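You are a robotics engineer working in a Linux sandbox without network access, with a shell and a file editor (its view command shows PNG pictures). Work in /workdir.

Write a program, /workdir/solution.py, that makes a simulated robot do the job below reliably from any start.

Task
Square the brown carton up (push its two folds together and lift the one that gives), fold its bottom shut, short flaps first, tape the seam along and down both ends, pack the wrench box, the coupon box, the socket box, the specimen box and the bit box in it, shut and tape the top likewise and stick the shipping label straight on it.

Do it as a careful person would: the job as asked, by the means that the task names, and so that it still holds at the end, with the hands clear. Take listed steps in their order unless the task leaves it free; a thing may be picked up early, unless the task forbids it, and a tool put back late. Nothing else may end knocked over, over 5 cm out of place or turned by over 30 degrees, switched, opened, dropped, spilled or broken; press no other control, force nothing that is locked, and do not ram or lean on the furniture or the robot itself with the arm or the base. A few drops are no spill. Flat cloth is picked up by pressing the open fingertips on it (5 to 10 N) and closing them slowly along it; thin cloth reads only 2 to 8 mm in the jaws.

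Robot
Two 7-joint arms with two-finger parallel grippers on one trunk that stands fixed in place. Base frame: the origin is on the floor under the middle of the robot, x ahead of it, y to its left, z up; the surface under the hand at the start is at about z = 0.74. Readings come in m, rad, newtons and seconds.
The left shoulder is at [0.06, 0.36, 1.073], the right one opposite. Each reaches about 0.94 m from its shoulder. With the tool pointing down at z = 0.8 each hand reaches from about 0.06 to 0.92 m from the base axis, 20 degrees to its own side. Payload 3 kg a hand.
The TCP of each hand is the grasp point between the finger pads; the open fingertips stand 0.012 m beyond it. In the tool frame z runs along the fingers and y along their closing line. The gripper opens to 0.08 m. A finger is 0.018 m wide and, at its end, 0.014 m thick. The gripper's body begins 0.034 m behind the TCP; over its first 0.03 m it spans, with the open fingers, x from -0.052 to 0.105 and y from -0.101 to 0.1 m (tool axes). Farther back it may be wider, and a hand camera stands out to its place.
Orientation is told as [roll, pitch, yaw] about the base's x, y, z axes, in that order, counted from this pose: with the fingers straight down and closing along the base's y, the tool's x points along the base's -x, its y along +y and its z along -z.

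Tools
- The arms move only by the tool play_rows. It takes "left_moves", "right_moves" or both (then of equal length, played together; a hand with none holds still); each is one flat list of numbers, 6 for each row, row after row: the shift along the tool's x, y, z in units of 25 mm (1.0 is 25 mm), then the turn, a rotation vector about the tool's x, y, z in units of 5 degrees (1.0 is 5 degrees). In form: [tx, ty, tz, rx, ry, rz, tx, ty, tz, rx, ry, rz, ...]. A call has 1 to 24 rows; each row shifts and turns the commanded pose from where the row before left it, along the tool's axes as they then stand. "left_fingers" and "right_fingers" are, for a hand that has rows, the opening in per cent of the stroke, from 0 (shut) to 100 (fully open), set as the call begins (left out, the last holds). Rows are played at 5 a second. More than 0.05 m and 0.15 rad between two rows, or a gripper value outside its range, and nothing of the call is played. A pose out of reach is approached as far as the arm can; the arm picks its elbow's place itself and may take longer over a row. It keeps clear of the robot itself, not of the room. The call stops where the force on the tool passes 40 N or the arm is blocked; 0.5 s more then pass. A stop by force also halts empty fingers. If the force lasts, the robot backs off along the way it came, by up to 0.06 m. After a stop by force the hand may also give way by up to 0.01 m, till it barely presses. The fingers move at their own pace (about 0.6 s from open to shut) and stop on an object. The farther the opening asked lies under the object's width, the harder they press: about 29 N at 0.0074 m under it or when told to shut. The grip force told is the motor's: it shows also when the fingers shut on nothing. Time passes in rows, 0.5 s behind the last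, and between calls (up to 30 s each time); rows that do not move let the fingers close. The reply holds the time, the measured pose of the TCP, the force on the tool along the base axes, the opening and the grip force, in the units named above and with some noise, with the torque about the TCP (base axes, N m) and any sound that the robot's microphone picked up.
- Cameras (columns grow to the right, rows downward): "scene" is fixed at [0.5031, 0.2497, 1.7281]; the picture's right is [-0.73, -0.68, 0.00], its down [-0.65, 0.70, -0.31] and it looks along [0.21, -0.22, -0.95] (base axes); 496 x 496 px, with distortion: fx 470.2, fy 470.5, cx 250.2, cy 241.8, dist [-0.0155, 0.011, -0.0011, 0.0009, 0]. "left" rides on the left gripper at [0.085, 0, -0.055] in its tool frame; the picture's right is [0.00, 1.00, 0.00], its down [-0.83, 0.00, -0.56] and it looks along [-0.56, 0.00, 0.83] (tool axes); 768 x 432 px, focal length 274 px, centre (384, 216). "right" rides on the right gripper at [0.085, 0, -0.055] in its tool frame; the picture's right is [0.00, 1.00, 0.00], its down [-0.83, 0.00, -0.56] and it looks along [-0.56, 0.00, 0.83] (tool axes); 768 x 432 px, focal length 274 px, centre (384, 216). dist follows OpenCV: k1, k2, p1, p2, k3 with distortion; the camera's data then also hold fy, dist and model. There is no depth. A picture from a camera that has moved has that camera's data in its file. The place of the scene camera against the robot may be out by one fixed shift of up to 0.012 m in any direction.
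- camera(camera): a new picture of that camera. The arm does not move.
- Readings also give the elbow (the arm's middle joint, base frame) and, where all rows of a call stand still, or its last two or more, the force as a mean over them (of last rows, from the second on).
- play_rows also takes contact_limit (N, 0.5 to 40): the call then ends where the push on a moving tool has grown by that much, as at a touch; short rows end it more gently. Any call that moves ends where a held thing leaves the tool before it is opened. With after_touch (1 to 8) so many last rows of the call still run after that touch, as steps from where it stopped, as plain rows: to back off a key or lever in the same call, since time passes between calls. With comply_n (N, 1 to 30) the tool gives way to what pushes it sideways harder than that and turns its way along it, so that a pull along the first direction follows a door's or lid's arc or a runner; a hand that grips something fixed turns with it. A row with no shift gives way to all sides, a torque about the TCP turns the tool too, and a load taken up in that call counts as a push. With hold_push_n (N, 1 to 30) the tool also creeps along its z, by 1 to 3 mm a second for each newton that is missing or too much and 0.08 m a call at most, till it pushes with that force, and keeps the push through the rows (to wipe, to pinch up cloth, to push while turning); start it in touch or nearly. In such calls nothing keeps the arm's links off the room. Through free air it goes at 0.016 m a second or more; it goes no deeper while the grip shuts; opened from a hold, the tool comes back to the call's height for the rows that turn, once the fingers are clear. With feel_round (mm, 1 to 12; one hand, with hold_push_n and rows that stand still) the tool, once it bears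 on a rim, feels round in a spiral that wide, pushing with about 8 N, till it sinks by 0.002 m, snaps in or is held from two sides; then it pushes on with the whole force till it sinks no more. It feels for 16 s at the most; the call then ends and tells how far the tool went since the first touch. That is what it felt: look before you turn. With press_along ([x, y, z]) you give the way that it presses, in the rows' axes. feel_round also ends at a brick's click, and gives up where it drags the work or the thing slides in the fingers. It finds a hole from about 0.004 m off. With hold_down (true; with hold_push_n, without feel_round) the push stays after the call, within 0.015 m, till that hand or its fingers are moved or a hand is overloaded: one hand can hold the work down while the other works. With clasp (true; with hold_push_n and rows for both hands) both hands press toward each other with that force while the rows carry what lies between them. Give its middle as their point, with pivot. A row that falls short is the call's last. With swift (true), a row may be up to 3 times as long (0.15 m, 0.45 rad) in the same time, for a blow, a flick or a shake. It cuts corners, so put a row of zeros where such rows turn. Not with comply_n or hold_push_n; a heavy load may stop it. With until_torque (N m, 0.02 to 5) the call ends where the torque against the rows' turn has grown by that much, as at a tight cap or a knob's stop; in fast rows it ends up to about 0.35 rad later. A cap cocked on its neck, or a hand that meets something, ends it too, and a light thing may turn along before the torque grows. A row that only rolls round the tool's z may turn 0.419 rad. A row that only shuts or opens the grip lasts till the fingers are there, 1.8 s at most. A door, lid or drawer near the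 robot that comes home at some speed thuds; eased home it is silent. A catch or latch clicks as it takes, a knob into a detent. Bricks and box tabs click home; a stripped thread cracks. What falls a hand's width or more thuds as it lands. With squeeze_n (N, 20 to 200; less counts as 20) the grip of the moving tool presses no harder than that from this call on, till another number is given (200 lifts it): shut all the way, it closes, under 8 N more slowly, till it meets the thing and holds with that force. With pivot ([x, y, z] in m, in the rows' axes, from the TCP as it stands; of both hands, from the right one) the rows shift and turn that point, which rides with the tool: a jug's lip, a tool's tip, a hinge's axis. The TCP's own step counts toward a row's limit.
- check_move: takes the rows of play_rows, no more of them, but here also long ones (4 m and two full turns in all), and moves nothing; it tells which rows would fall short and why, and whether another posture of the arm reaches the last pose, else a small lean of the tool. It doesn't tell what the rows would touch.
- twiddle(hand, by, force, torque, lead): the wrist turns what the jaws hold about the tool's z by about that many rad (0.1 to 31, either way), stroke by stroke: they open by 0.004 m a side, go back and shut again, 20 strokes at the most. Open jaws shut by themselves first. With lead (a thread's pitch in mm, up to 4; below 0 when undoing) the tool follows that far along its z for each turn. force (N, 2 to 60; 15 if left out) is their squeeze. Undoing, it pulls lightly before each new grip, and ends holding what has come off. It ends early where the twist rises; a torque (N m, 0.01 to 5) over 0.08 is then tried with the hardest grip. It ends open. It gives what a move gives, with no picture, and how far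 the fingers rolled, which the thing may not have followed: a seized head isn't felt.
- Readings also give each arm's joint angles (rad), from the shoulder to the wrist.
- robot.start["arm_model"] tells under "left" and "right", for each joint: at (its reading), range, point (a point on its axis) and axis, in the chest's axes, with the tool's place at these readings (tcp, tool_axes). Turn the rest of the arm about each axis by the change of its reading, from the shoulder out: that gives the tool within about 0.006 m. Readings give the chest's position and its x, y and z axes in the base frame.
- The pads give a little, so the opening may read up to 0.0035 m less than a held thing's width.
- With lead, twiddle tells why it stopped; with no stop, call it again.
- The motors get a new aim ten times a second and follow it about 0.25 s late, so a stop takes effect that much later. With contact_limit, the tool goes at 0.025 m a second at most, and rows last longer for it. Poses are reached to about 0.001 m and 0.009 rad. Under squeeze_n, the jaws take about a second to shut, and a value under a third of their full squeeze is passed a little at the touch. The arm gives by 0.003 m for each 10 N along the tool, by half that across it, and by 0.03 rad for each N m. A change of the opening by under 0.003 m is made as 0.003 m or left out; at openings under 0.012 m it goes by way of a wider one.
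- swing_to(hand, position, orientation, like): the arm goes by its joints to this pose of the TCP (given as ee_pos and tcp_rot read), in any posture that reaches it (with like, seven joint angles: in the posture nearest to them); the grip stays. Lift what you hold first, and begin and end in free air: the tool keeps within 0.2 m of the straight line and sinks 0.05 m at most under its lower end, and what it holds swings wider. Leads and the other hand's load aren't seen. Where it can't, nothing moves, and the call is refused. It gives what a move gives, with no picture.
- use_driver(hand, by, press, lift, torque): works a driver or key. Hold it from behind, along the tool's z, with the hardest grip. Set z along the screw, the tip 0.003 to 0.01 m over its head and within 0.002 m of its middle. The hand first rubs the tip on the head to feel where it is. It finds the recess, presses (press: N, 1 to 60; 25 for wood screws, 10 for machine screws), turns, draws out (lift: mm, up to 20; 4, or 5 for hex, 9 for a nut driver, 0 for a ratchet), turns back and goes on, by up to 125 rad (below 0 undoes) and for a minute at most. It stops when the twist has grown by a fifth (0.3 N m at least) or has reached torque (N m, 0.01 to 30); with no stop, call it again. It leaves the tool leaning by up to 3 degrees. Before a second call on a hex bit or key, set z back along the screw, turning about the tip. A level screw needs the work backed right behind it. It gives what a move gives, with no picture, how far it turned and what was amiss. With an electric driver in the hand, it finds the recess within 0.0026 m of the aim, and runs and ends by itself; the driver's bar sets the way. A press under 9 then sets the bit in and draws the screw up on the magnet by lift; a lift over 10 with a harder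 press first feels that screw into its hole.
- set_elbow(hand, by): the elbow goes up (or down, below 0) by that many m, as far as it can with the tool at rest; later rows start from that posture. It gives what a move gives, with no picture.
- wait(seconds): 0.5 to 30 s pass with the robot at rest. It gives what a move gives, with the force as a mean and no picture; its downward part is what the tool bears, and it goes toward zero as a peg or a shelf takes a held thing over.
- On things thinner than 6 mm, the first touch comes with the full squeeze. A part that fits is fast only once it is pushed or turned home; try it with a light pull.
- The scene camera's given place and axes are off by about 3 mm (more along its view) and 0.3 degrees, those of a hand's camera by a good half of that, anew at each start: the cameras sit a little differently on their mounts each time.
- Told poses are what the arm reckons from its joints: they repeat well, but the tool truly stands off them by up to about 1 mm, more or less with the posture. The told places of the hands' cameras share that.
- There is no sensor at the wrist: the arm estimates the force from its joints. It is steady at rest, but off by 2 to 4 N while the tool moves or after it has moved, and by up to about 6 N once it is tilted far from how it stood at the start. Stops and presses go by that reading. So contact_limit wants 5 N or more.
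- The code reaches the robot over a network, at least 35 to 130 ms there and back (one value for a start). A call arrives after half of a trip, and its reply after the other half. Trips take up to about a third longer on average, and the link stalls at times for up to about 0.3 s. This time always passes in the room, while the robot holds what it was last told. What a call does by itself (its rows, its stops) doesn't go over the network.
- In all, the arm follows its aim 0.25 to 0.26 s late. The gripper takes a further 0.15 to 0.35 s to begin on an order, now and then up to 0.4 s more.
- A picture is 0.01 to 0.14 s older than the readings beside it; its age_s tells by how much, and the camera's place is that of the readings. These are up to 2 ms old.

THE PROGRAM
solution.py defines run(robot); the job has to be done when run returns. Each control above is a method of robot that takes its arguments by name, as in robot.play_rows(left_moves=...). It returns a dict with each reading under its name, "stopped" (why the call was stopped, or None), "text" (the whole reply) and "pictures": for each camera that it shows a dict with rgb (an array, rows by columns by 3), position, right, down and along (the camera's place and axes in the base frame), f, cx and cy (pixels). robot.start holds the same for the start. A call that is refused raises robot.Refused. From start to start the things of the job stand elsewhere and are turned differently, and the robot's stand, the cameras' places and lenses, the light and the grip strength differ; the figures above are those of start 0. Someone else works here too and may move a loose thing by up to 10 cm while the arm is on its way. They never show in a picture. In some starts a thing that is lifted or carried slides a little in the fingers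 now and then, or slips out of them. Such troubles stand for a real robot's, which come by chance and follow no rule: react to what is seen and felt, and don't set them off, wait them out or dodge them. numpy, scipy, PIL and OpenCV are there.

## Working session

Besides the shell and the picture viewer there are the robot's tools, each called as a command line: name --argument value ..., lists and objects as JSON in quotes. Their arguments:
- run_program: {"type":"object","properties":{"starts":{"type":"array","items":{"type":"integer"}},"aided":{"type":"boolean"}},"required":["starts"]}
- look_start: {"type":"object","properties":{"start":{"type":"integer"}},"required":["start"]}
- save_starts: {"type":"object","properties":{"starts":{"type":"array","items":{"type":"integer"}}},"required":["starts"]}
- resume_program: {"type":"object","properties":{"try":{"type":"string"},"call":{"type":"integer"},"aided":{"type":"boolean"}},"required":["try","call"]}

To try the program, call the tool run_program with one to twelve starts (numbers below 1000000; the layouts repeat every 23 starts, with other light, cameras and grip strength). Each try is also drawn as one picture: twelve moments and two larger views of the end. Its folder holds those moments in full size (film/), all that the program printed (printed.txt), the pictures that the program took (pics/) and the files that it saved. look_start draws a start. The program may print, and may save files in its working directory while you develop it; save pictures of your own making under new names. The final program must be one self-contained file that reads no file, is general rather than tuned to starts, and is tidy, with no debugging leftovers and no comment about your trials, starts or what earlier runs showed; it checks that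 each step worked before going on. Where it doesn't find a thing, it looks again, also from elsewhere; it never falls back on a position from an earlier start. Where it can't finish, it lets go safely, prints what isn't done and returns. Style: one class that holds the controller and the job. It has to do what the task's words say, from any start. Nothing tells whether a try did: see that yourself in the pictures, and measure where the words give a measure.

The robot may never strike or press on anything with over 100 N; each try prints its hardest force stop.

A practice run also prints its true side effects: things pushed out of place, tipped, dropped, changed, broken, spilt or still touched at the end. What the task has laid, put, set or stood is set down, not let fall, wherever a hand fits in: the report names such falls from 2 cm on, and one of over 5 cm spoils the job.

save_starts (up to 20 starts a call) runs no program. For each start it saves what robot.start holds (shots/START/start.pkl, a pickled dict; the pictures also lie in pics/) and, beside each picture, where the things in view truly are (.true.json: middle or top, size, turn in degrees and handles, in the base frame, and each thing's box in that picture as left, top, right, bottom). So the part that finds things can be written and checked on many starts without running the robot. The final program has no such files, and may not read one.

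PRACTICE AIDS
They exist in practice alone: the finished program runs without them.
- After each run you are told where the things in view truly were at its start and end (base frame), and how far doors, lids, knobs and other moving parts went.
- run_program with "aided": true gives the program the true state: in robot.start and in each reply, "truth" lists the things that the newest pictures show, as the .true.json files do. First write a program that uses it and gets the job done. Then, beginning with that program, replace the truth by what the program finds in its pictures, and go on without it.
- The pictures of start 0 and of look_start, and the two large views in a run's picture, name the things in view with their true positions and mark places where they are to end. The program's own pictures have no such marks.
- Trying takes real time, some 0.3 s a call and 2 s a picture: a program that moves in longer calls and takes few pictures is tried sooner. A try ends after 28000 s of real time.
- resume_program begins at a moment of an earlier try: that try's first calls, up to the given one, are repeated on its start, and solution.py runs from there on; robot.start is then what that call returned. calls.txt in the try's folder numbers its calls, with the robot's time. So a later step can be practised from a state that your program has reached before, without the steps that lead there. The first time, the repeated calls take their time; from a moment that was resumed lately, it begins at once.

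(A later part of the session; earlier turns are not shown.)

```bash
cd /workdir; cat src/d_job.py
```

```text
    # Squaring the carton up

    def at_fold(self, hand, y, z):
        """The pose in which the inner edge of the fingertips is at (y, z) of the flat carton."""
        pose = self.leaning(7) @ shift(FINGER_HALF, 0, -TIP)
        return shift(0, y, z) @ (pose if hand == LEFT else mirror(pose))

    def squaring_place(self):
        """Where the flat carton leaves the hands room at both folds."""
        things = self.clutter()
        sheet = [((-HALF_TUBE, RIGHT_FOLD, 0), (HALF_TUBE, LEFT_FOLD, 1))]
        hands = (self.at_fold(LEFT, LEFT_FOLD + 0.014, 0.742),
                 self.at_fold(RIGHT, RIGHT_FOLD - 0.014, 0.748))
        room_now = min(room(self.carton, sheet, things), 0.01)

        def cost(frame):
            x, y = frame[:2, 3]
            at_folds = min(self.hand_room(frame @ hand, 0.04, things) for hand in hands)
            on_the_way = min(room(between(self.carton, frame, part), sheet, things)
                             for part in (0.3, 0.6, 1))
            return (np.hypot(x - 0.68, y + 0.02) + 0.001 * abs(yaw_of(frame))
                    + 10 * max(0.015 - at_folds, 0) + 5 * max(room_now - on_the_way, 0))

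        best = min((place(x, y, yaw_of(self.carton) * part) for part in (0, 0.5, 1)
                    for x in np.arange(0.62, 0.73, 0.02) for y in np.arange(-0.06, 0.05, 0.02)),
                   key=cost)
        return best if cost(best) < cost(self.carton) - 0.025 else None

    def drag_flat(self, goal):
        grips = {LEFT: shift(0, 0.05, 0.7595) @ CAMERA_BEHIND,
                 RIGHT: shift(0, -0.2, 0.7615) @ CAMERA_BEHIND}

        def follow(frames, **options):
            self.move({hand: [frame @ grips[hand] for frame in frames] for hand in HANDS}, **options)

        follow([shift(z=0.1) @ self.carton], fingers=OPEN, settle=2)
        self.carton = self.fit_carton("flat", self.carton, [self.look(hand) for hand in HANDS], 0.12)
        follow([shift(z=0.02) @ self.carton], fingers=0.04)
        follow([self.carton], step=0.008, settle=1)
        follow([between(self.carton, goal, part / 4) for part in (1, 2, 3, 4)], step=0.01, settle=2)
        self.spread(0.01, 0.03)
        self.spread(0.07, 0.15)
        self.carton = goal

    def raise_walls(self):
        """Push the folds together, lift the right one and bend the walls past square."""
        def folds(pairs, **options):
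            self.move({hand: [self.carton @ self.at_fold(hand, *pair[i]) for pair in pairs]
                       for i, hand in enumerate(HANDS)}, **options)

        def corner(angle, crease, rise):
            sin, cos = sin_cos(angle)
            return crease - 2 * HALF_W * cos, 0.7425 + 2 * HALF_W * sin + rise

        def left_crease(angle):
            """The rising left wall meets the hand's body, which shoves the carton aside."""
            sin, cos = sin_cos(angle)
            return LEFT_FOLD + min(-BOARD * sin, -0.0337 - (BOARD - 0.0612 * cos) / sin)

        left, right = LEFT_FOLD, RIGHT_FOLD
        folds([((left + 0.012, 0.83), (right - 0.014, 0.83))], fingers=OPEN, settle=2)
        self.carton = self.fit_carton("flat", self.carton, [self.look(hand) for hand in HANDS], 0.12)
        folds([((left + 0.012, 0.79), (right - 0.014, 0.79))], fingers=0.04)
        folds([((left + 0.012, 0.742), (right - 0.014, 0.748))], step=0.015, settle=1)
        folds([((left - 0.002, 0.742), (right + 0.003, 0.748))], step=0.005, settle=2)
        folds([((left - 0.002, 0.742), (right + 0.004, 0.758)),
               ((left - 0.007, 0.742), (right + 0.014, 0.773))], step=0.003, settle=2)
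        folds([((left, 0.743), corner(angle, left_crease(angle) - 2 * HALF_L + 0.005,
                                      np.interp(angle, (65, 88), (0, -0.003))))
               for angle in sweep(9, 95, 3)], settle=1)
        self.go(LEFT, self.carton @ self.at_fold(LEFT, left + 0.014, 0.755), step=0.005)
        self.go(LEFT, self.carton @ self.at_fold(LEFT, left + 0.11, 0.9))
        self.carton = self.carton @ shift(0, left_crease(95) + 0.005 - left)

        def bend(angles, rises):
            poses = [self.at_fold(RIGHT, *corner(angle, -HALF_L, np.interp(angle, *rises)))
                     for angle in angles]
            self.go(RIGHT, *(self.carton @ pose for pose in poses))

        bend(sweep(95, 135, 2), ((95, 135), (-0.003, 0.001)))
        self.wait(7)
        bend(sweep(135, 90, 3), ((90, 110, 135), (0.012, 0.005, 0.003)))
        self.go_by(RIGHT, 0, 0, 0.03, step=0.008)
        self.spread(0.05, 0.08)

    def square_up(self):
        goal = self.squaring_place()
        if goal is not None:
            self.drag_flat(goal)
        self.raise_walls()
        self.find_carton("lying", 1.05)

    # Turning the carton over between both hands

    def turn_over(self, half, grip, lift, angles, tilts, goal):
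        """Clasp the walls at grip, turn the carton about y and set it down with the grip at goal."""
        def clasp(frame, out, part):
            angle = angles[0] + (angles[1] - angles[0]) * part
            tilt = np.interp(part, *tilts)
            edge = np.copysign(FINGER_HALF, tilt)
            pose = (turn(Y, angle) @ shift(0, half + out, edge) @ self.leaning(90 - tilt)
                    @ shift(edge, 0, -TIP))
            return frame @ pose, frame @ mirror(pose)

        def follow(steps, **options):
            self.move(dict(zip(HANDS, zip(*(clasp(*step) for step in steps)))), **options)

        def at_height(frame, z):
            return shift(z=z - frame[2, 3]) @ frame

        squeeze = -0.004
        follow([(at_height(grip, 0.99), 0.06, 0)], fingers=0.05)
        follow([(grip, 0.025, 0), (grip, 0.006, 0)])
        follow([(grip, squeeze, 0)], step=0.003, settle=2)
        follow([(at_height(grip, lift), squeeze, 0)], step=0.02, settle=1)
        parts = np.linspace(0, 1, int(abs(angles[1] - angles[0]) / 6.6) + 1)[1:]
        follow([(at_height(between(grip, goal, part), lift), squeeze, part) for part in parts],
               swing=8.4, settle=2)
        follow([(shift(z=0.01) @ goal, squeeze, 1)], step=0.02, settle=1)
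        follow([(shift(z=-0.002) @ goal, squeeze, 1)], step=0.004, settle=2)
        follow([(goal, 0.006, 1)], step=0.005)
        follow([(shift(z=0.02) @ goal, 0.026, 1), (at_height(goal, 1.0), 0.05, 1)])

    def stand_up(self):
        """Stand the carton on its top flaps, its length across the table."""
        goal = place(0.665, -0.06, 0)
        self.turn_over(OUTER_L, self.carton @ shift(0.005, 0, 0.838), 0.915, (-35, 55),
                       ((0, 1), (47, 47)), goal @ shift(0.025, 0, 0.86))
        self.carton = goal
        self.find_carton("standing", 1.1)

    def turn_upright(self):
        tilts = ((0, 0.22, 0.39, 0.56, 0.72, 0.89, 1), (-40, -30, -20, -10, 10, 35, 47))
        self.find_carton("bottom taped", 1.05)
        self.go_both(self.carton, [shift(-0.03, 0.26, 1.03) @ CAMERA_BEHIND])
        self.turn_over(OUTER_W, self.carton @ shift(z=0.836), 0.91, (180, 0), tilts,
                       WORKPLACE @ shift(z=0.8195))
        self.carton = WORKPLACE
        self.find_carton("upright", 1.05)

    # The bottom

    def fold_bottom_short_flaps(self):
        hand = turn(X, -30) @ CAMERA_BEHIND
        tips = [(0, -OPEN / 2 - offset, TIP) for offset in (0, FINGER_THICK)]
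        hinge = np.array([0, HALF_L, BOTTOM_FACE - 2 * BOARD])

        def pose(angle, press, radius=None):
            radius = radius or np.interp(angle, (0, 60, 90, 130), (0.055, 0.045, 0.04, 0.034))
            return self.on_flap(hinge, Y, angle, radius, hand, tips, press)

        self.spread(0.06, 0)
        self.go_both(self.carton, [pose(0, -0.06, 0.14), pose(0, -0.03, 0.1), pose(0, -0.01)],
                     fingers=OPEN)
        self.go_both(self.carton, [pose(angle, 0.002) for angle in sweep(0, 160)])
        self.wait(10)
        self.go_both(self.carton, [pose(angle, -0.001) for angle in sweep(160, 70)])
        self.spread(0.07, 0.12)
        self.find_carton("short flaps folded", 1.1)

    def turn_lengthwise(self):
        """Carry the carton round by a long flap till its length points away from the robot."""
        pinch = shift(0, -HALF_W - BOARD / 2, 0.97) @ CAMERA_BEHIND
        start = self.carton @ turn(Z, 90)
        self.move({LEFT: [shift(0.65, 0.27, 1.08) @ CAMERA_OUTSIDE],
                   RIGHT: [shift(z=0.08) @ start @ pinch]}, fingers=0.04)
        self.go(RIGHT, start @ pinch)
        self.set_fingers(RIGHT, 0)
        self.go(RIGHT, *(shift(z=0.01) @ between(start, WORKPLACE, part) @ pinch
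                         for part in np.linspace(0, 1, 14)))
        self.go(RIGHT, WORKPLACE @ pinch, settle=2)
        self.set_fingers(RIGHT, 0.04)
        self.go_by(RIGHT, 0, 0, 0.08)
        self.go_by(RIGHT, 0, -0.08, 0.04)
        self.carton = WORKPLACE
        self.find_carton("lengthwise", 1.1)

    def fold_bottom_long_flaps(self):
        """Crease the long flaps and leave the left hand holding both down."""
        def pose(angle, press, radius=0.06):
            return self.on_long_flap(BOTTOM_FACE, angle, radius, 40, press)

        self.go_both(self.carton, [pose(0, -0.05, 0.13), pose(0, -0.01)], fingers=OPEN)
        self.go_both(self.carton, [pose(angle, 0.001 + angle * 2e-5) for angle in sweep(0, 90)])
        self.wait(10)
        self.go_both(self.carton, [pose(angle, -0.002) for angle in sweep(90, 40)])
        self.spread(0.1, 0.08)
        self.find_carton("long flaps folded", 1.08)
        astride = self.carton @ shift(-0.065, 0, BOTTOM_FACE + 0.009) @ turn(Y, -16) @ CAMERA_BEHIND
        self.go_by(RIGHT, 0, -0.14, 0)
        self.go(LEFT, shift(z=0.09) @ astride, fingers=0.05)
        self.go(LEFT, astride, step=0.012, settle=2)

    def shut_bottom(self):
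        self.stand_up()
        self.fold_bottom_short_flaps()
        self.turn_lengthwise()
        self.fold_bottom_long_flaps()

    # Taping

    def take_gun(self):
        grip = self.gun @ shift(z=GUN_HEIGHT) @ GUN_GRIP
        self.go(RIGHT, shift(z=0.2) @ grip, fingers=OPEN)
        self.go(RIGHT, shift(-0.02, 0, 0.11) @ grip, settle=2)
        self.gun = self.find_gun([self.look(RIGHT)])
        grip = self.gun @ shift(z=GUN_HEIGHT) @ GUN_GRIP
        self.go(RIGHT, shift(z=0.05) @ grip, fingers=0.06)
        self.go(RIGHT, grip, step=0.02, settle=1)
        self.set_fingers(RIGHT, 0)
        self.go_by(RIGHT, 0, 0, 0.02, step=0.01)
        self.go_by(RIGHT, 0, 0, 0.18, settle=2)
        self.look(RIGHT)

    def put_gun_back(self):
        grip = self.gun @ shift(z=GUN_HEIGHT) @ GUN_GRIP
        self.go(RIGHT, shift(z=0.2) @ grip, shift(z=0.015) @ grip)
        self.go(RIGHT, shift(z=-0.001) @ grip, step=0.004, settle=2)
        self.set_fingers(RIGHT, 0.06)
        self.go_by(RIGHT, 0, 0, 0.2)

    @staticmethod
    def gun_pose(x, y, z, lean):
        """The hand that holds the gun upright with its roller at this point."""
        return shift(x, y, z) @ turn(Y, lean) @ aim(-Y, -Z) @ GUN_GRIP

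    def tape_seam(self, face):
        """Roll tape up the far end, along the seam and down the near end, and tear it off."""
        def roll(points, step=0.006):
            self.go(RIGHT, *(self.carton @ self.gun_pose(x, 0, face + z, lean)
                             for x, z, lean in points), step=step, swing=3, settle=2)

        self.go(RIGHT, self.carton @ shift(0.04, -0.2, face + 0.1) @ mirror(CAMERA_OUTSIDE),
                fingers=OPEN, settle=2)
        self.carton = self.fit_carton(("held", face), self.carton,
                                      [self.look(hand) for hand in HANDS], 0.02)
        self.take_gun()
        end = OUTER_L + ROLLER
        self.go(RIGHT, self.gun_pose(0.66, -0.3, face + 0.06, 0),
                self.carton @ self.gun_pose(end - 0.03, -0.14, face + 0.05, 0),
                self.carton @ self.gun_pose(end + 0.012, 0, face + 0.04, 0), settle=2)
        self.look(RIGHT)
        self.go(RIGHT, self.carton @ self.gun_pose(end + 0.012, 0, face - 0.06, 0), step=0.025)
        roll([(end - 0.008, -0.06, 0)])
        edge = [(ROLLER - 0.006 + 0.004 * angle / 90, *sin_cos(angle)) for angle in (30, 60, 90)]
        roll([(end - 0.008, -0.005, 0)] + [(OUTER_L + r * cos, r * sin, 0) for r, sin, cos in edge]
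             + [(OUTER_L - 0.06, ROLLER - 0.003, 0)])

        hold = self.carton @ self.on_long_flap(face, 90, 0.025, 45, 0.006)
        self.go_by(LEFT, 0, 0, 0.03)
        self.go(LEFT, self.carton @ shift(-0.06, 0.14, face + 0.08) @ turn(Z, 45) @ CAMERA_OUTSIDE)
        self.go(LEFT, shift(0, 0.03, 0.03) @ hold, shift(z=0.01) @ hold, fingers=OPEN)
        self.go(LEFT, hold, step=0.005, settle=1)

        roll([(x, ROLLER - 0.003, lean) for x, lean in ((0, -5), (-0.055, -20), (-OUTER_L, -35))])
        edge = [(ROLLER - 0.002, *sin_cos(angle), -35 - angle / 3) for angle in (30, 60, 90)]
        roll([(-OUTER_L - r * sin, r * cos - 0.002, lean) for r, sin, cos, lean in edge]
             + [(0.001 - end, -0.012, -65), (0.003 - end, -0.02, -65), (0.003 - end, -0.065, -65)])
        roll([(-end - 0.012 * k, -0.065 + 0.002 * k, -65 + 5 * k) for k in range(1, 10)], 0.012)
        self.go_by(LEFT, 0, 0, 0.02)
        self.go_by(LEFT, 0, 0.1, 0.08)
        self.go_by(RIGHT, 0, -0.2, 0.1)
        self.go(RIGHT, self.gun_pose(0.62, -0.3, 0.95, -10))
        self.put_gun_back()

    # Packing

    def splay_long_flaps(self):
        def pose(angle, radius, tilt, press):
            return self.on_long_flap(TOP_FACE, angle, radius, tilt, press, inside=True)

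        self.go_both(self.carton, [pose(0, 0.12, 15, -0.008), pose(0, 0.055, 15, -0.004)],
                     fingers=0.05)
        self.go_both(self.carton, [pose(-angle, 0.055 + angle / 14000, 15 + angle / 9, 0.002)
                                   for angle in sweep(0, 140, 7.5)])
        self.wait(10)
        self.go_both(self.carton, [pose(-angle, 0.045, 25, -0.002) for angle in sweep(140, 70, 10)])
        self.spread(0.03, 0.1)
        self.find_carton("splayed", 1.03)

    def plan_grasp(self, name):
        """The grasp with the most room round the hand, as (room, pose, width, length, lean)."""
        frame, (length, width, height) = self.boxes[name]
        things = np.vstack([
            self.clutter(without=name),
            patch(self.carton, (-HALF_L, HALF_L), (HALF_W, HALF_W + FLAP), TOP_FACE),
            *(patch(self.carton, (x, x), (-HALF_W, HALF_W), z)
              for x in (-OUTER_L, OUTER_L) for z in np.arange(0.76, 0.92, 0.01))])
        best = None
        for quarter, lean, slack in itertools.product(range(4), range(-30, 31, 5), (0.018, 0.01)):
            across, along = (length, width) if quarter % 2 else (width, length)
            pose = (frame @ shift(z=TABLE + height - 0.012) @ turn(Z, 90 * quarter)
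                    @ turn(Y, lean) @ aim(-Z, X) @ shift(z=-TIP))
            camera_side = (yaw_of(frame) + 90 * quarter + 90) % 360 - 90
            if across > 0.064 or not 0 <= camera_side <= 235:
                continue
            if not self.within_reach(LEFT, shift(z=0.05) @ pose) or not self.within_reach(LEFT, pose):
                continue
            if apply(pose, (0.11, 0, -0.046))[2] < TABLE + 0.012:
                continue
            free = self.hand_room(pose, across + slack, things)
            merit = min(free, 0.008) + 0.3 * slack - 0.0001 * abs(lean)
            if best is None or merit > best[0]:
                best = merit, dict(free=free, pose=pose, width=across, length=along, lean=lean,
                                   opening=across + slack)

    def pack_box(self, name):
        aside = shift(0.67, 0.2, 0.99) @ CAMERA_OUTSIDE
        grasp = self.plan_grasp(name)
        self.go(LEFT, aside, fingers=OPEN)
        self.go(LEFT, shift(z=0.15) @ grasp["pose"], shift(z=0.09) @ grasp["pose"], settle=2)
        self.boxes.update(self.find_boxes([self.look(LEFT)], [name]))
        grasp = self.plan_grasp(name)
        print(name, f"free {grasp['free']*1e3:.0f} w {grasp['width']} lean {grasp['lean']} yaw {yaw_of(grasp['pose']):.0f}", end="; ")
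        self.go(LEFT, shift(z=0.035) @ grasp["pose"], fingers=grasp["opening"], settle=2)
        self.go(LEFT, grasp["pose"], step=0.01, settle=1)
        self.set_fingers(LEFT, 0)
        self.go_by(LEFT, 0, 0, 0.05, step=0.015)
        self.go_by(LEFT, 0, 0, 0.1)
        self.go(LEFT, aside)
        height = self.boxes.pop(name)[1][2]
        x, side, floor = BOXES[name][1]
        dip = grasp["length"] / 2 * sin_cos(abs(grasp["lean"]))[0]
        z = max(0.807, floor + height + dip + 0.003)
        y = side * (HALF_W - grasp["width"] / 2 - 0.028)
        facing = aim(-Z, -np.sign(x) * X)
        above = self.carton @ shift(x, y, 0.99) @ facing
        self.go(LEFT, above, settle=2)
        self.look(LEFT)
        self.go(LEFT, self.carton @ shift(x, y, z + 0.02) @ facing)
        self.go(LEFT, self.carton @ shift(x, y, z) @ facing, step=0.005, settle=1)
        self.set_fingers(LEFT, grasp["width"] + 0.008)
        self.go(LEFT, above)

    def pack(self):
        self.splay_long_flaps()
        self.go_by(RIGHT, -0.05, -0.16, 0)
        for name in BOXES:
            self.pack_box(name)
        self.go(LEFT, shift(0.66, 0.12, 1.03) @ CAMERA_OUTSIDE)

    # The top

    def shut_top(self):
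        """Fold the short flaps, then the long ones, and leave the left hand holding both down."""
        def short(end, angle, radius, press=0.0):
            tips = [(0, end * (OPEN / 2 + offset), TIP) for offset in (0, FINGER_THICK)]
            hinge = np.array([end * HALF_L, 0.035, TOP_FACE - 2 * BOARD])
            return self.carton @ self.on_flap(hinge, end * X, angle, radius, CAMERA_OUTSIDE, tips, press)

        def right_long(angle, radius, tilt, press=0.0):
            return self.carton @ shift(0.07) @ mirror(self.on_long_flap(TOP_FACE, angle, radius, tilt, press))

        def left_long(angle, radius, tilt, press=0.0):
            hand = turn(X, -tilt) @ turn(Y, -18) @ CAMERA_BEHIND
            tips = [(x, 0.03, TIP) for x in (-FINGER_HALF, FINGER_HALF)]
            hinge = np.array([-0.07, HALF_W, TOP_FACE - BOARD])
            return self.carton @ self.on_flap(hinge, Y, angle, radius, hand, tips, press)

        self.find_carton("splayed", 1.03)
        steady = self.carton @ mirror(shift(0, 0.083, TOP_FACE - 0.0085) @ self.leaning(25)
                                      @ shift(-FINGER_HALF, 0, -TIP))
        self.go(RIGHT, shift(z=0.06) @ steady, shift(z=0.015) @ steady, fingers=0.016)
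        self.go(RIGHT, steady, step=0.004, settle=1)
        self.go(LEFT, short(-1, 0, 0.11, -0.01), short(-1, 0, 0.05, -0.01), fingers=OPEN)
        self.go(LEFT, *(short(-1, angle, np.interp(angle, (0, 90, 122), (0.05, 0.038, 0.046)))
                        for angle in sweep(0, 123)))
        self.wait(10)
        self.go(LEFT, *(short(-1, angle, 0.04) for angle in sweep(120, 60, 10)),
                short(-1, 0, 0.11), short(1, 0, 0.11, -0.01), short(1, 0, 0.06, -0.01))
        self.go(LEFT, *(short(1, angle, 0.06 - 0.002 * angle / 90, 0.002 * angle / 90)
                        for angle in sweep(0, 90, 5)), step=0.01, settle=1)

        self.go_by(RIGHT, 0, -0.03, 0.04)
        self.go_by(RIGHT, 0, -0.09, 0)
        self.go(RIGHT, right_long(-90, 0.11, 50, -0.03), fingers=0.025)
        self.go(RIGHT, right_long(-105, 0.1, 50), right_long(-105, 0.063, 50), step=0.015)
        self.go(RIGHT, *(right_long(angle, np.interp(angle, (-100, 0, 90), (0.063, 0.055, 0.048)),
                                    np.interp(angle, (-60, 30), (50, 40)), 0.004 * max(angle, 0) / 90)
                         for angle in sweep(-105, 90, 7.5)), settle=1)

        self.go_by(LEFT, 0, 0, 0.04, step=0.015)
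        self.go_by(LEFT, 0, 0.16, 0.04)
        self.go(LEFT, left_long(-90, 0.115, 45, -0.05), fingers=0.06)
        self.go(LEFT, left_long(-103, 0.11, 45), left_long(-103, 0.06, 45), step=0.015)
        self.go(LEFT, *(left_long(angle, np.interp(angle, (-100, 0, 90), (0.06, 0.052, 0.045)),
                                  np.interp(angle, (-60, 70), (45, 0)), 0.004 * max(angle, 0) / 90)
                        for angle in sweep(-103, 90, 7.5)), left_long(90, 0.045, 0, 0.007), settle=1)
        self.go_by(RIGHT, 0, -0.01, 0.03)
        self.go_by(RIGHT, 0, -0.12, 0.08)

    # The label

    def stick_label(self):
        pitch = 54
        sin, cos = sin_cos(pitch)
        pinch = aim(X * cos - Z * sin, -Y) @ shift(z=-TIP)
        self.find_carton("top taped", 1.0)
        self.go_by(LEFT, 0, 0.15, 0)

        def grip():
            return self.label @ shift(LABEL_HINGE, 0, LABEL_HEIGHT) @ pinch @ shift(z=-0.015)

        self.go(RIGHT, shift(-0.05, 0.03, 0.1) @ grip(), fingers=OPEN, settle=2)
        self.label = self.find_label([self.look(RIGHT)])
        print("label room", self.hand_room(grip(), 0.07, self.clutter("feeder")), self.within_reach(RIGHT, grip()))
        self.go(RIGHT, grip() @ shift(z=-0.04), fingers=0.066)
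        self.go(RIGHT, grip(), step=0.01, settle=1)
        self.set_fingers(RIGHT, 0)
        self.go_by(RIGHT, 0.008, 0, 0.06, step=0.01)
        self.go_by(RIGHT, -0.04, 0, 0.08, settle=2)
        self.look(RIGHT)

        spot = self.carton @ shift(0, 0.037, TOP_FACE - 0.0015)

        def laying(angle, reach):
            sin, cos = sin_cos(angle)
            return spot @ shift(LABEL_HALF[0] - reach * cos, 0, reach * sin) @ pinch

        first = laying(pitch + 5, 0.082)
        self.go(RIGHT, shift(z=0.05) @ first)
        self.go(RIGHT, shift(z=0.004) @ first, step=0.012)
        self.go(RIGHT, *(laying(angle, np.interp(angle, (9, 50), (0.077, 0.082)))
                         for angle in sweep(pitch + 5, 9, 10)), step=0.005, settle=2)
        self.go_by(RIGHT, 0.004, 0, 0.004, fingers=0.014, settle=3)
        self.go(RIGHT, spot @ shift(-0.07, 0, 0.025) @ pinch, step=0.004)
        self.go_by(RIGHT, 0, 0, 0.05, settle=2)
        self.look(RIGHT)
        for x in (0.035, 0, -0.035):
            dab = spot @ shift(x, 0, TIP) @ turn(Y, -10) @ CAMERA_BEHIND
            self.go(RIGHT, shift(z=0.02) @ dab, fingers=0.02)
            self.go(RIGHT, shift(z=-0.003) @ dab, step=0.005, settle=3)
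            self.go(RIGHT, shift(z=0.02) @ dab)
        self.go_by(RIGHT, 0, -0.1, 0.12)
        self.find_carton("top taped", 1.0)

    def do_job(self):
        self.survey()
        self.square_up()
        self.shut_bottom()
        self.tape_seam(BOTTOM_FACE)
        self.turn_upright()
        self.pack()
        self.shut_top()
        self.tape_seam(TOP_FACE)
        self.stick_label()


def run(robot):
    Packer(robot).do_job()
```

```bash
cd /workdir; cat src/z_dev.py; cat dev/log.sh dev/sheet.py; ls dev tmp runs | head -150
```

```text
# ---------------- development wrapper ----------------
import pickle, sys, re, time
def _f(v,n=1): return '['+' '.join(f'{a:.{n}f}' for a in v)+']'
def _wrap(a,m): return (a+m/2)%m-m/2
class Dev(Packer):
    MODE='truth'   # truth: use truth; assist: vision unless far off; free: vision only
    def __init__(s,robot):
        super().__init__(robot); s.T={}; s.n=0; s.rec=0; s.shots=[]
    def where(s):
        f=sys._getframe(); o=[]
        while f:
            n=f.f_code.co_name
            if n not in('where','play','move','go','go_by','go_both','spread','set_fingers','follow','folds','roll','bend','log','look','note') and 'solution' in f.f_code.co_filename: o.append(f'{n}:{f.f_lineno}')
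            f=f.f_back
        return o[0] if o else ''
    def play(s,tracks,fingers,options):
        s.T={}
        try: super().play(tracks,fingers,options)
        finally:
            s.n+=1; r=s.reading
            extra=[l for l in r['text'].split('\n') if not l.startswith(('clock','left_','right_','chest','left joints','right joints','stops so far'))]
            o=[f"{h[0]} e{_f((s.pose(h)[:3,3]-t[-1][:3,3])*1e3)} F{_f(r[h+'_contact_force'],0)} g{s.gap(h)*1e3:.1f} q{_f(r[h+'_joint angles'],1)}" for h,t in tracks.items()]
            s.log(f"{r['clock']:.0f}s",*o,*extra)
            if any('heard' not in l for l in extra): print(s.n,s.where(),*[l[:260] for l in extra])
    def log(s,*a):
        with open('log.txt','a') as f: print(s.n,s.where(),*a,file=f)
    def wait(s,t): super().wait(t); s.n+=1
    def look(s,camera):
        real=s.robot
        class Tap:
            def camera(_,camera):
                r=real.camera(camera=camera); s.n+=1
                s.T.update({t['name']:t for t in r.get('truth') or []}); s.raw=dict(r['pictures'][camera]); return r
        s.robot=Tap()
        try: v=super().look(camera)
        finally: s.robot=real
        s.raw.update(camera=camera,gap=None if camera=='scene' else s.gap(camera),hand=None if camera=='scene' else s.pose(camera)); s.shots.append((v,s.raw)); s.shots=s.shots[-6:]
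        s.log('look',camera,s.flaps()); return v
    def flaps(s):
        return ' '.join(f"{k.replace('brown carton ','').replace(' flap','').replace('bottom','b').replace('top','t').replace('wall','w').replace(' ','.')}:{t['now']:.0f}" for k,t in sorted(s.T.items()) if 'now' in t)
    def save(s,kind,views,**k):
        raws=[]
        for v in views:
            for w,raw in s.shots:
                if w is v: raws.append({**raw,'rgb':cv2.imencode('.png',raw['rgb'])[1]})
        s.rec+=1; pickle.dump(dict(kind=kind,views=raws,T=s.T,**k),open(f'rec_{s.rec:03d}_{kind}.pkl','wb'))
    def true_carton(s,state,guess):
        T=s.T
        if state=='flat':
            if 'brown carton' in T: t=T['brown carton']; return place(*t['centre'][:2],t['yaw']+90)
            for k,d in (('brown carton back wall',-0.15),('brown carton left wall',0.03)):
                if k in T:
                    t=T[k]; a=_wrap(np.degrees(np.arctan2(t['axis'][1],t['axis'][0])),180); return place(*t['centre'][:2],a)@shift(0,-d)
            return None
        pts=[];ang=[]
        for k,t in T.items():
            if not k.startswith('brown carton') or 'inside' in k: continue
            side='front' if k=='brown carton' else k.split()[2]
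            if state=='lying' and 'flap' in k: continue
            pts.append((side,np.array(t['pivot'] if 'flap' in k else t['centre'])[:2]))
            if 'axis' in t and abs(t['axis'][2])<0.3: ang.append(np.degrees(np.arctan2(t['axis'][1],t['axis'][0])))
            if k=='brown carton': ang.append(t['yaw'])
        if not pts or not ang: return None
        g=yaw_of(guess); yaw=g+np.mean([_wrap(a-g,90) for a in ang]); W=turn(Z,yaw)[:2,:2]; c=[]
        for side,p in pts:
            d=0.1068 if side in('left','right') else 0 if state=='lying' else 0.0768
            opts=[p-W@(np.array(e)*d) for e in((1,0),(-1,0),(0,1),(0,-1))]
            c.append(min(opts,key=lambda o:np.linalg.norm(o-guess[:2,3])))
        return place(*np.mean(c,0),yaw)
    def pick(s,tag,true,get,sym=360):
        if s.MODE=='truth' and true is not None: return true
        t0=time.process_time(); got=get(); dt=time.process_time()-t0
        if true is None: return got
        if got is None: print(s.n,tag,'NOT FOUND'); return true if s.MODE=='assist' else got
        e=(got[:2,3]-true[:2,3])*1e3; a=_wrap(yaw_of(got)-yaw_of(true),sym); s.log(tag,'err',_f(e),f'{a:.1f}d {dt:.1f}s')
        if np.linalg.norm(e)>4 or abs(a)>3:
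            print(s.n,tag,'ERR',_f(e),f'{a:.1f}d')
            if s.MODE=='assist': return true
        return got
    def fit_carton(s,state,guess,views,span):
        true=s.true_carton(state,guess); s.save('carton',views,state=state,guess=guess,span=span,true=true)
        if true is not None: s.log('carton',state,_f(true[:2,3],4),f'{yaw_of(true):.1f}','vs guess',_f((true[:2,3]-guess[:2,3])*1e3),f'{yaw_of(true)-yaw_of(guess):.1f}',s.flaps())
        if s.MODE=='truth' and true is not None and not near(true,guess,span,30): raise RuntimeError(f'{state} far off')
        return s.pick(state,true,lambda:Packer.fit_carton(s,state,guess,views,span))
    def find_boxes(s,views,names):
        s.save('boxes',views,names=list(names))
        return {n:(place(*s.T[n+' box']['centre'][:2],s.T[n+' box']['yaw']),BOXES[n][0]) for n in names if n+' box' in s.T}
    def find_gun(s,views):
        t=s.T.get('red tape gun'); true=t and place(*t['centre'][:2],t['yaw'])@shift(0.1407,-0.0487); s.save('gun',views,true=true); s.log('gun',t)
        if true is None and s.MODE=='truth' and s.gun is not None: return s.gun
        return s.pick('gun',true,lambda:Packer.find_gun(s,views))
    def find_label(s,views):
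        t=s.T.get('shipping label'); true=t and place(*t['centre'][:2],t['yaw']+90); s.save('label',views,true=true)
        if true is None and s.MODE=='truth' and s.label is not None: return s.label
        return s.pick('label',true,lambda:Packer.find_label(s,views))
def run(robot):
    s=Dev(robot)
    try: s.do_job()
    except Exception as e:
        import traceback; print('FAILED',s.n,repr(e)[:200],[f'{f.name}:{f.lineno}' for f in traceback.extract_tb(e.__traceback__)][1:5])
#!/bin/bash
# log.sh RUN|last [from [to]] : compact log
d=$(ls -d /workdir/runs/${1/last/}* | tail -1)
awk -v a=${2:-0} -v b=${3:-9999} '$1>=a && $1<=b' $d/log.txt | sed -E 's/ q\[[^]]*\]//g; s/(back|front|left|right)\.[bt]:-?0 ?//g' | cut -c1-200
#!/usr/bin/env python3
# sheet.py RUN cols scale sel... ; sel: indices/slices into sorted pictures (without the start's)
import sys,glob
from PIL import Image, ImageDraw
run=sorted(glob.glob(f'/workdir/runs/{sys.argv[1]}*'))[-1] if sys.argv[1]!='last' else sorted(glob.glob('/workdir/runs/*'))[-1]
cols=int(sys.argv[2]); sc=float(sys.argv[3])
fs=sorted(glob.glob(run+'/pics/*.png'),key=lambda f:int(f.split('/')[-1].split('_')[0]))
fs=[f for f in fs if '/000_' not in f]
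sel=[]
for a in sys.argv[4:] or [':']:
    if a in('left','right','scene'): fs=[f for f in fs if a in f.split('/')[-1]]; continue
    if a=='film': fs=sorted(glob.glob(run+'/film/*')); continue
    if a.startswith('n'): sel+=[f for f in fs if int(f.split('/')[-1].split('_')[0])==int(a[1:])]; continue
    sel+=eval(f'fs[{a}]') if ':' in a else [fs[int(a)]]
sel=sel or fs
ims=[]
for f in sel:
    i=Image.open(f).convert('RGB')
    if f.endswith(('left.png','right.png')): i=i.rotate(180)
    i=i.resize((int(i.width*sc),int(i.height*sc)),Image.LANCZOS); ImageDraw.Draw(i).text((3,3),f.split('/')[-1],fill=(255,255,0)); ims.append(i)
rows=[ims[i:i+cols] for i in range(0,len(ims),cols)]
W=Image.new('RGB',(max(sum(i.width for i in r) for r in rows),sum(max(i.height for i in r) for r in rows)))
y=0
for r in rows:
    x=0
    for i in r: W.paste(i,(x,y)); x+=i.width
    y+=max(i.height for i in r)
W.save('/workdir/tmp/m.png'); print(run,len(fs),W.size)
dev:
flip.py
fold.py
gun.py
kin.py
label.py
lib.py
log.sh
mk.sh
probe.py
qt.py
sheet.py
sq.py
tape.py
top.py

runs:
003_start0
004_start9
005_start9
006_start9
007_start9
008_start9
009_start9
010_start9
011_start9
012_start9
013_start9
014_start9
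015_start9
016_start9
017_start9
018_start9
019_start9
020_start9
021_start9
022_start9
023_start9
024_start9
025_start9
026_start9
027_start9
028_start9
029_start9
030_start9
031_start9
032_start9
033_start9
034_start9
035_start9
036_start9
037_start9
038_start9
039_start9
040_start9
041_start9
042_start9
043_start9
044_start9
045_start9
046_start9
047_start9
048_start0
048_start3
048_start5
048_start6
048_start7

tmp:
k1.py
k2.py
m.png
m2.png
mont.py
scenes.png
t1.py
t2.py
t3.py
tab.py
vis.py
```

```bash
cd /workdir; cat tmp/vis.py tmp/tab.py; ls runs/047_start9 runs/048_start0 runs/048_start5; dev/log.sh 048_start0; ls shots/0 shots/0/pics
```

```text
import json, numpy as np, cv2
from PIL import Image, ImageDraw
def load(f):
    d=json.load(open(f.replace('.png','.json')))
    d={k:(np.array(v) if isinstance(v,list) else v) for k,v in d.items()}
    d['rgb']=np.array(Image.open(f).convert('RGB')); return d
def proj(c,P):
    Q=np.asarray(P,float)-c['position']; z=Q@c['along']; x=Q@c['right']/z; y=Q@c['down']/z
    if 'dist' in c:
        k1,k2,p1,p2,k3=c['dist']; r=x*x+y*y; g=1+k1*r+k2*r*r+k3*r**3
        x,y=x*g+2*p1*x*y+p2*(r+2*x*x),y*g+p1*(r+2*y*y)+2*p2*x*y
    u=np.stack([c['f']*x+c['cx'],c.get('fy',c['f'])*y+c['cy']],-1)
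    return np.where((z>0)[...,None],u,-1e4)
def ray(c,u,v):
    return c['along']+c['right']*(u-c['cx'])/c['f']+c['down']*(v-c['cy'])/c.get('fy',c['f'])
def hit(c,u,v,z):
    d=ray(c,u,v); return c['position']+d*(z-c['position'][2])/d[2]
def tri(obs):
    A=np.zeros((3,3));b=np.zeros(3)
    for c,u,v in obs:
        d=ray(c,u,v);d/=np.linalg.norm(d);M=np.eye(3)-np.outer(d,d);A+=M;b+=M@c['position']
    return np.linalg.solve(A,b)
def ortho(c,o,ex,ey,w,h,res,grid=0.01):
    o,ex,ey=map(np.array,(o,ex,ey))
    I,Jj=np.meshgrid(np.arange(int(w/res)),np.arange(int(h/res)))
    P=o+I[...,None]*res*ex+Jj[...,None]*res*ey
    u=proj(c,P).astype(np.float32)
    im=cv2.remap(c['rgb'],u[...,0],u[...,1],cv2.INTER_CUBIC)
    if grid:
        for a in np.arange(0,w,grid):
            for b in np.arange(0,h,grid):
                big=round(a/grid)%5==0 and round(b/grid)%5==0
                cv2.circle(im,(int(round(a/res)),int(round(b/res))),2 if big else 1,(255,255,0) if big else (0,255,255),-1)
    return im
import json,pickle
def things(i):
    T={}
    for c in ('scene','right','left'):
        for t in json.load(open(f'shots/{i}/pics/000_{c}.true.json'))['things']: T[t['name']]=t
    return T
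if __name__=='__main__':
  for n in ['brown carton','brown carton inside','red tape gun','shipping label','wrench box','coupon box','socket box','specimen box','bit box']:
    print(n)
    for i in range(23):
        t=things(i).get(n)
        if t: print(' ',i,t.get('centre',t.get('top')),t['size'],t['yaw'],t.get('handles',''))
  for i in range(23):
    s=pickle.load(open(f'shots/{i}/start.pkl','rb'))
    print(i,s['left_ee_pos'],s['right_ee_pos'],s['left_tcp_rot'],s['right_tcp_rot'],s['chest position'],s['pictures']['scene']['position'],s['pictures']['scene']['f'],s['pictures']['left']['f'])
runs/047_start9:
calls.txt
film
film.png
log.txt
pics
printed.txt
rec_001_carton.pkl
rec_002_boxes.pkl
rec_003_gun.pkl
rec_004_label.pkl
rec_005_carton.pkl
rec_006_carton.pkl
rec_007_carton.pkl
rec_008_carton.pkl
rec_009_carton.pkl
rec_010_carton.pkl
rec_011_carton.pkl
rec_012_carton.pkl
rec_013_gun.pkl
rec_014_carton.pkl
rec_015_carton.pkl
rec_016_carton.pkl
rec_017_boxes.pkl
rec_018_boxes.pkl
rec_019_boxes.pkl
rec_020_boxes.pkl
rec_021_boxes.pkl
rec_022_carton.pkl
rec_023_carton.pkl
rec_024_gun.pkl
solution.py

runs/048_start0:
calls.txt
film
film.png
log.txt
pics
printed.txt
rec_001_carton.pkl
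rec_002_boxes.pkl
rec_003_gun.pkl
rec_004_label.pkl
rec_005_carton.pkl
rec_006_carton.pkl
solution.py

runs/048_start5:
calls.txt
film
film.png
log.txt
pics
printed.txt
rec_001_carton.pkl
rec_002_boxes.pkl
rec_003_gun.pkl
rec_004_label.pkl
rec_005_carton.pkl
rec_006_carton.pkl
rec_007_carton.pkl
rec_008_carton.pkl
rec_009_carton.pkl
rec_010_carton.pkl
rec_011_carton.pkl
rec_012_carton.pkl
rec_013_gun.pkl
rec_014_carton.pkl
rec_015_carton.pkl
rec_016_carton.pkl
rec_017_boxes.pkl
solution.py
1 survey:294 2s l e[-0.2 -0.1 0.4] F[-1 -0 3] g80.1 r e[-0.3 -0.4 0.0] F[0 1 -1] g80.1
2 survey:295 look left back.w:178 left.w:2
3 survey:295 look right back.w:178 left.w:2
4 survey:295 look scene back.w:178 left.w:2
4 fit_carton:849 carton flat [0.6810 -0.0050] -1.0 vs guess [-39.0 5.0] -1.0 back.w:178 left.w:2
4 find_gun:856 gun {'name': 'red tape gun', 'centre': [0.739, -0.422, 0.769], 'size': [0.307, 0.125, 0.058], 'yaw': 26.0, 'tilt': 0, 'foot_top_z': [0.74, 0.798], 'handles': [[0.662, -0.478, 0.769]]}
5 drag_flat:350 4s l e[-0.3 -0.4 -0.5] F[1 -0 -0] g80.1 r e[-0.4 -0.2 -0.7] F[-1 2 -1] g80.1
6 drag_flat:351 look left back.w:178 left.w:2
7 drag_flat:351 look right back.w:178 left.w:2
7 fit_carton:849 carton flat [0.6810 -0.0050] -1.0 vs guess [0.0 0.0] 0.0 back.w:178 left.w:2
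8 drag_flat:352 6s l e[-0.1 -0.4 -0.4] F[-0 -0 1] g39.9 r e[-0.4 -0.4 0.0] F[-1 2 -1] g39.9
9 drag_flat:353 8s l e[0.6 -0.4 3.0] F[-1 2 8] g39.8 r e[-0.0 -0.5 3.4] F[-2 2 6] g39.9
10 drag_flat:354 10s l e[1.5 0.1 2.6] F[4 3 8] g39.8 r e[1.0 0.4 3.4] F[2 1 4] g39.9
11 drag_flat:355 11s l e[-0.2 -0.4 0.2] F[1 1 -1] g39.9 r e[-0.6 0.2 0.2] F[-0 1 0] g39.9
12 drag_flat:356 12s l e[-0.3 0.1 -0.7] F[1 -1 0] g39.9 r e[0.2 -0.3 -0.5] F[1 1 0] g39.9
13 raise_walls:375 16s l e[0.0 -0.2 -0.1] F[0 0 0] g80.1 r e[-0.7 -0.5 0.3] F[1 1 -0] g80.1
14 raise_walls:376 look left back.w:178 left.w:2
15 raise_walls:376 look right back.w:178 left.w:2 right.w:2
15 fit_carton:849 carton flat [0.6220 -0.0390] 0.0 vs guess [2.0 1.0] 0.0 back.w:178 left.w:2 right.w:2
16 raise_walls:377 18s l e[-0.1 -0.1 -0.0] F[1 1 3] g39.9 r e[-0.5 -0.0 0.9] F[-0 1 -1] g39.9
17 raise_walls:378 19s l e[-0.3 0.1 0.7] F[1 -0 3] g39.9 r e[0.1 0.1 2.0] F[1 1 -1] g39.9 stopped in row 5 (left hand): the force on the tool passed its limit at 40 N (the readings are from after the 
shots/0:
pics
start.pkl

shots/0/pics:
000_left.json
000_left.png
000_left.true.json
000_right.json
000_right.png
000_right.true.json
000_scene.json
000_scene.png
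000_scene.true.json
```

View /workdir/start0/pics/000_scene.png

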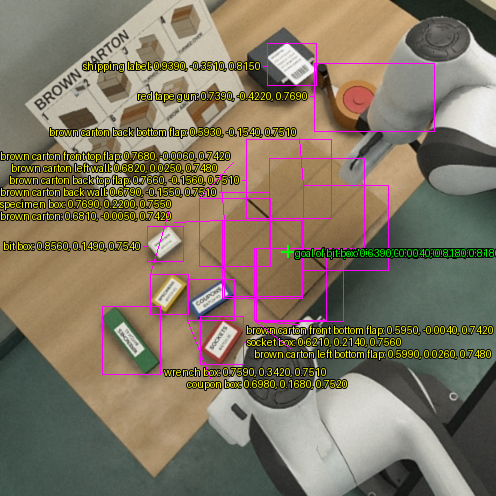

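```bash
cd /workdir; sed -n 374,380p runs/048_start0/solution.py; tail -2 runs/048_start0/log.txt; cat runs/048_start0/printed.txt; ls runs/048_start0/pics; dev/sheet.py 048_start0 2 0.9 -2 -1
```

```text
        left, right = LEFT_FOLD, RIGHT_FOLD
        folds([((left + 0.012, 0.83), (right - 0.014, 0.83))], fingers=OPEN, settle=2)
        self.carton = self.fit_carton("flat", self.carton, [self.look(hand) for hand in HANDS], 0.12)
        folds([((left + 0.012, 0.79), (right - 0.014, 0.79))], fingers=0.04)
        folds([((left + 0.012, 0.742), (right - 0.014, 0.748))], step=0.015, settle=1)
        folds([((left - 0.002, 0.742), (right + 0.003, 0.748))], step=0.005, settle=2)
        folds([((left - 0.002, 0.742), (right + 0.004, 0.758)),
16 raise_walls:377 18s l e[-0.1 -0.1 -0.0] F[1 1 3] g39.9 q[0.0 0.7 0.4 2.0 -0.2 0.5 -1.0] r e[-0.5 -0.0 0.9] F[-0 1 -1] g39.9 q[-0.2 0.5 0.3 2.2 -0.0 0.5 -1.5]
17 raise_walls:378 19s l e[-0.3 0.1 0.7] F[1 -0 3] g39.9 q[0.1 0.8 0.3 1.9 -0.3 0.5 -1.0] r e[0.1 0.1 2.0] F[1 1 -1] g39.9 q[-0.2 0.6 0.2 2.1 -0.1 0.4 -1.5] stopped in row 5 (left hand): the force on the tool passed its limit at 40 N (the readings are from after the stop); the commanded pose is now the measured one
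17 raise_walls:378 stopped in row 5 (left hand): the force on the tool passed its limit at 40 N (the readings are from after the stop); the commanded pose is now the measured one
FAILED 17 Trouble('the move was stopped: stopped in row 5 (left hand): the force on the tool passed its limit at 40 N (the readings are from after the stop); the commanded pose is now the measured one') ['do_job:754', 'square_up:404', 'raise_walls:378', 'folds:362']
000_left.json
000_left.png
000_right.json
000_right.png
000_scene.json
000_scene.png
002_left.json
002_left.png
003_right.json
003_right.png
004_scene.json
004_scene.png
006_left.json
006_left.png
007_right.json
007_right.png
016_left.json
016_left.png
017_right.json
017_right.png
/workdir/runs/048_start0 7 (1382, 388)
```

View /workdir/tmp/m.png

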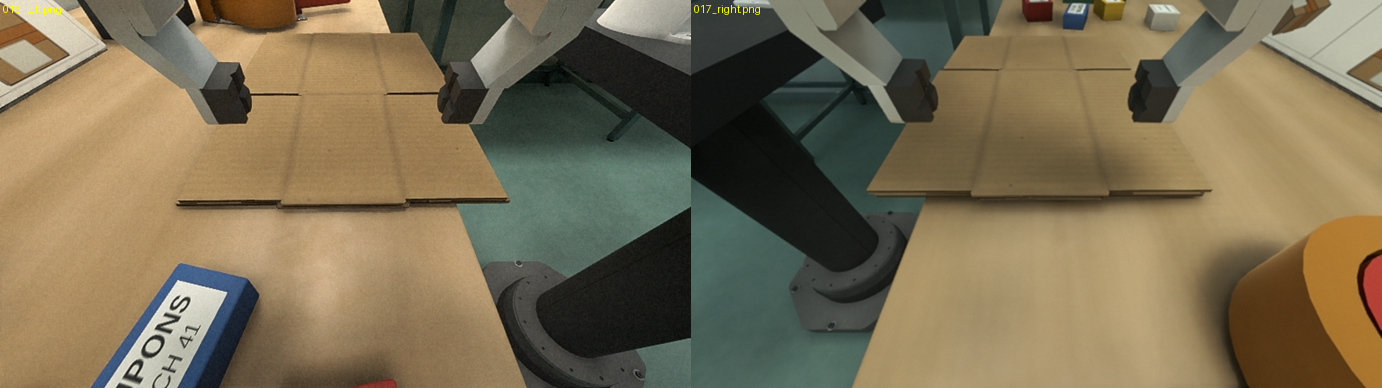

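```bash
cd /workdir; dev/log.sh 047_start9 4 22; echo; dev/log.sh 048_start5 4 24; dev/sheet.py 048_start0 2 1 film -2 -1
```

```text
4 survey:295 look scene back.w:178 left.w:2
4 fit_carton:849 carton flat [0.7200 -0.0100] 0.0 vs guess [0.0 0.0] 0.0 back.w:178 left.w:2
4 find_gun:856 gun {'name': 'red tape gun', 'centre': [0.744, -0.476, 0.769], 'size': [0.307, 0.125, 0.058], 'yaw': 10.0, 'tilt': 0, 'foot_top_z': [0.74, 0.798], 'handles': [[0.655, -0.509, 0.769]]}
5 drag_flat:350 5s l e[0.2 0.1 -0.4] F[0 2 -0] g79.9 r e[-0.2 0.1 0.3] F[-2 1 2] g79.9
6 drag_flat:351 look left back.w:178 left.w:2
7 drag_flat:351 look right back.w:178 left.w:2
7 fit_carton:849 carton flat [0.7200 -0.0100] 0.0 vs guess [0.0 0.0] 0.0 back.w:178 left.w:2
8 drag_flat:352 6s l e[0.7 0.5 0.3] F[1 2 -1] g40.0 r e[0.2 0.4 0.6] F[0 1 1] g40.0
9 drag_flat:353 8s l e[0.7 0.0 3.0] F[-1 2 6] g40.0 r e[0.2 0.2 4.0] F[-5 -2 9] g40.0
10 drag_flat:354 10s l e[2.1 0.3 3.1] F[4 2 4] g40.0 r e[2.4 0.4 4.0] F[1 2 7] g40.0
11 drag_flat:355 11s l e[0.1 0.5 -0.2] F[0 1 0] g40.0 r e[0.0 -0.4 0.2] F[1 0 2] g40.0
12 drag_flat:356 13s l e[0.0 0.3 -1.2] F[0 2 -0] g40.0 r e[0.1 0.3 -0.3] F[1 -0 2] g40.0
13 raise_walls:375 16s l e[0.1 0.2 -0.0] F[0 1 0] g79.9 r e[0.2 -0.1 0.4] F[-1 0 3] g79.9
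14 raise_walls:376 look left back.w:178 left.w:2
15 raise_walls:376 look right back.w:178 left.w:2 right.w:2
15 fit_carton:849 carton flat [0.6810 -0.0200] 0.0 vs guess [1.0 -0.0] 0.0 back.w:178 left.w:2 right.w:2
16 raise_walls:377 18s l e[-0.1 -0.2 -0.5] F[1 1 0] g40.0 r e[0.3 -0.6 0.6] F[0 1 2] g40.0
17 raise_walls:378 20s l e[0.5 0.1 0.8] F[1 1 3] g40.0 r e[-0.1 -0.7 0.1] F[0 -1 2] g40.0
18 raise_walls:379 21s l e[0.5 1.4 0.8] F[-0 7 2] g40.0 r e[0.1 -3.2 0.7] F[-0 -6 0] g40.0
19 raise_walls:380 24s l e[1.5 7.7 0.8] F[-1 18 3] g40.0 r e[0.6 -9.2 2.1] F[2 -18 3] g40.0
20 raise_walls:382 30s l e[2.6 5.3 4.3] F[-3 14 9] g40.0 r e[1.1 -4.9 1.8] F[1 -11 2] g40.0
21 raise_walls:382 32s l e[1.1 2.8 1.2] F[0 10 4] g40.0 r e[1.3 -1.3 5.2] F[-2 -3 7] g40.0
22 raise_walls:385 33s l e[0.3 0.4 -0.6] F[0 0 -1] g40.0

4 survey:295 look scene back.w:178 left.w:2
4 fit_carton:849 carton flat [0.7050 -0.0130] -12.0 vs guess [-15.0 -3.0] -12.0 back.w:178 left.w:2
4 find_gun:856 gun {'name': 'red tape gun', 'centre': [0.758, -0.514, 0.769], 'size': [0.307, 0.125, 0.058], 'yaw': 18.0, 'tilt': 0, 'foot_top_z': [0.74, 0.798], 'handles': [[0.674, -0.559, 0.769]]}
5 drag_flat:350 7s l e[0.2 0.2 -1.1] F[-4 -0 2] g80.0 r e[-0.0 -1.0 -0.5] F[2 -3 -2] g80.0
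6 drag_flat:351 look left back.w:178 left.w:2
7 drag_flat:351 look right back.w:178 left.w:2
7 fit_carton:849 carton flat [0.7050 -0.0130] -12.0 vs guess [0.0 0.0] 0.0 back.w:178 left.w:2
8 drag_flat:352 9s l e[0.1 0.2 -1.1] F[-3 -1 1] g40.2 r e[-0.0 -0.5 0.4] F[-1 -1 -2] g40.2
9 drag_flat:353 10s l e[0.4 0.2 2.5] F[-4 -2 7] g39.8 r e[-0.3 -0.8 3.3] F[-5 -1 7] g40.2
10 drag_flat:354 12s l e[1.4 1.2 2.6] F[-1 -1 6] g39.8 r e[1.2 0.3 3.4] F[2 -1 6] g39.8
11 drag_flat:355 13s l e[-0.6 0.3 -1.0] F[-2 -0 -1] g40.2 r e[-0.4 -0.7 0.0] F[0 -2 -1] g40.2
12 drag_flat:356 15s l e[-0.6 -0.1 -1.8] F[-2 0 0] g40.2 r e[0.3 -0.4 -0.6] F[1 -2 -2] g40.2
13 raise_walls:375 18s l e[0.1 -0.1 -0.7] F[-1 -2 -0] g80.0 r e[0.1 -0.0 0.2] F[1 -2 -2] g80.0
14 raise_walls:376 look left back.w:178 left.w:2
15 raise_walls:376 look right back.w:178 left.w:2 right.w:2
15 fit_carton:849 carton flat [0.6810 -0.0180] -6.0 vs guess [1.0 2.0] 0.0 back.w:178 left.w:2 right.w:2
16 raise_walls:377 20s l e[-0.6 0.1 -0.9] F[-3 -2 0] g40.2 r e[-0.4 0.3 0.1] F[3 -2 0] g40.2
17 raise_walls:378 22s l e[0.3 0.1 0.1] F[-2 -2 3] g40.2 r e[-0.1 -0.3 -0.1] F[-0 -1 -1] g40.2
18 raise_walls:379 24s l e[0.6 1.7 -0.1] F[-2 4 5] g40.2 r e[0.3 -2.9 0.2] F[-1 -7 -1] g40.2
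19 raise_walls:380 27s l e[1.4 8.1 0.1] F[-3 15 6] g40.2 r e[0.3 -9.1 1.6] F[-2 -20 -1] g40.2
20 raise_walls:382 32s l e[3.0 6.0 3.9] F[0 13 12] g40.2 r e[0.7 -4.9 0.9] F[-2 -13 -0] g40.2
21 raise_walls:382 34s l e[1.1 3.6 -0.4] F[-2 6 2] g40.2 r e[0.8 -1.5 4.8] F[-0 -8 6] g40.2
22 raise_walls:385 36s l e[0.2 0.1 -0.7] F[-1 -3 1] g40.2
23 raise_walls:386 37s l e[-0.2 -0.7 -0.7] F[-1 0 -1] g40.2
24 raise_walls:394 42s r e[1.4 -1.0 3.1] F[-1 -5 5] g40.2
/workdir/runs/048_start0 12 (1280, 400)
```

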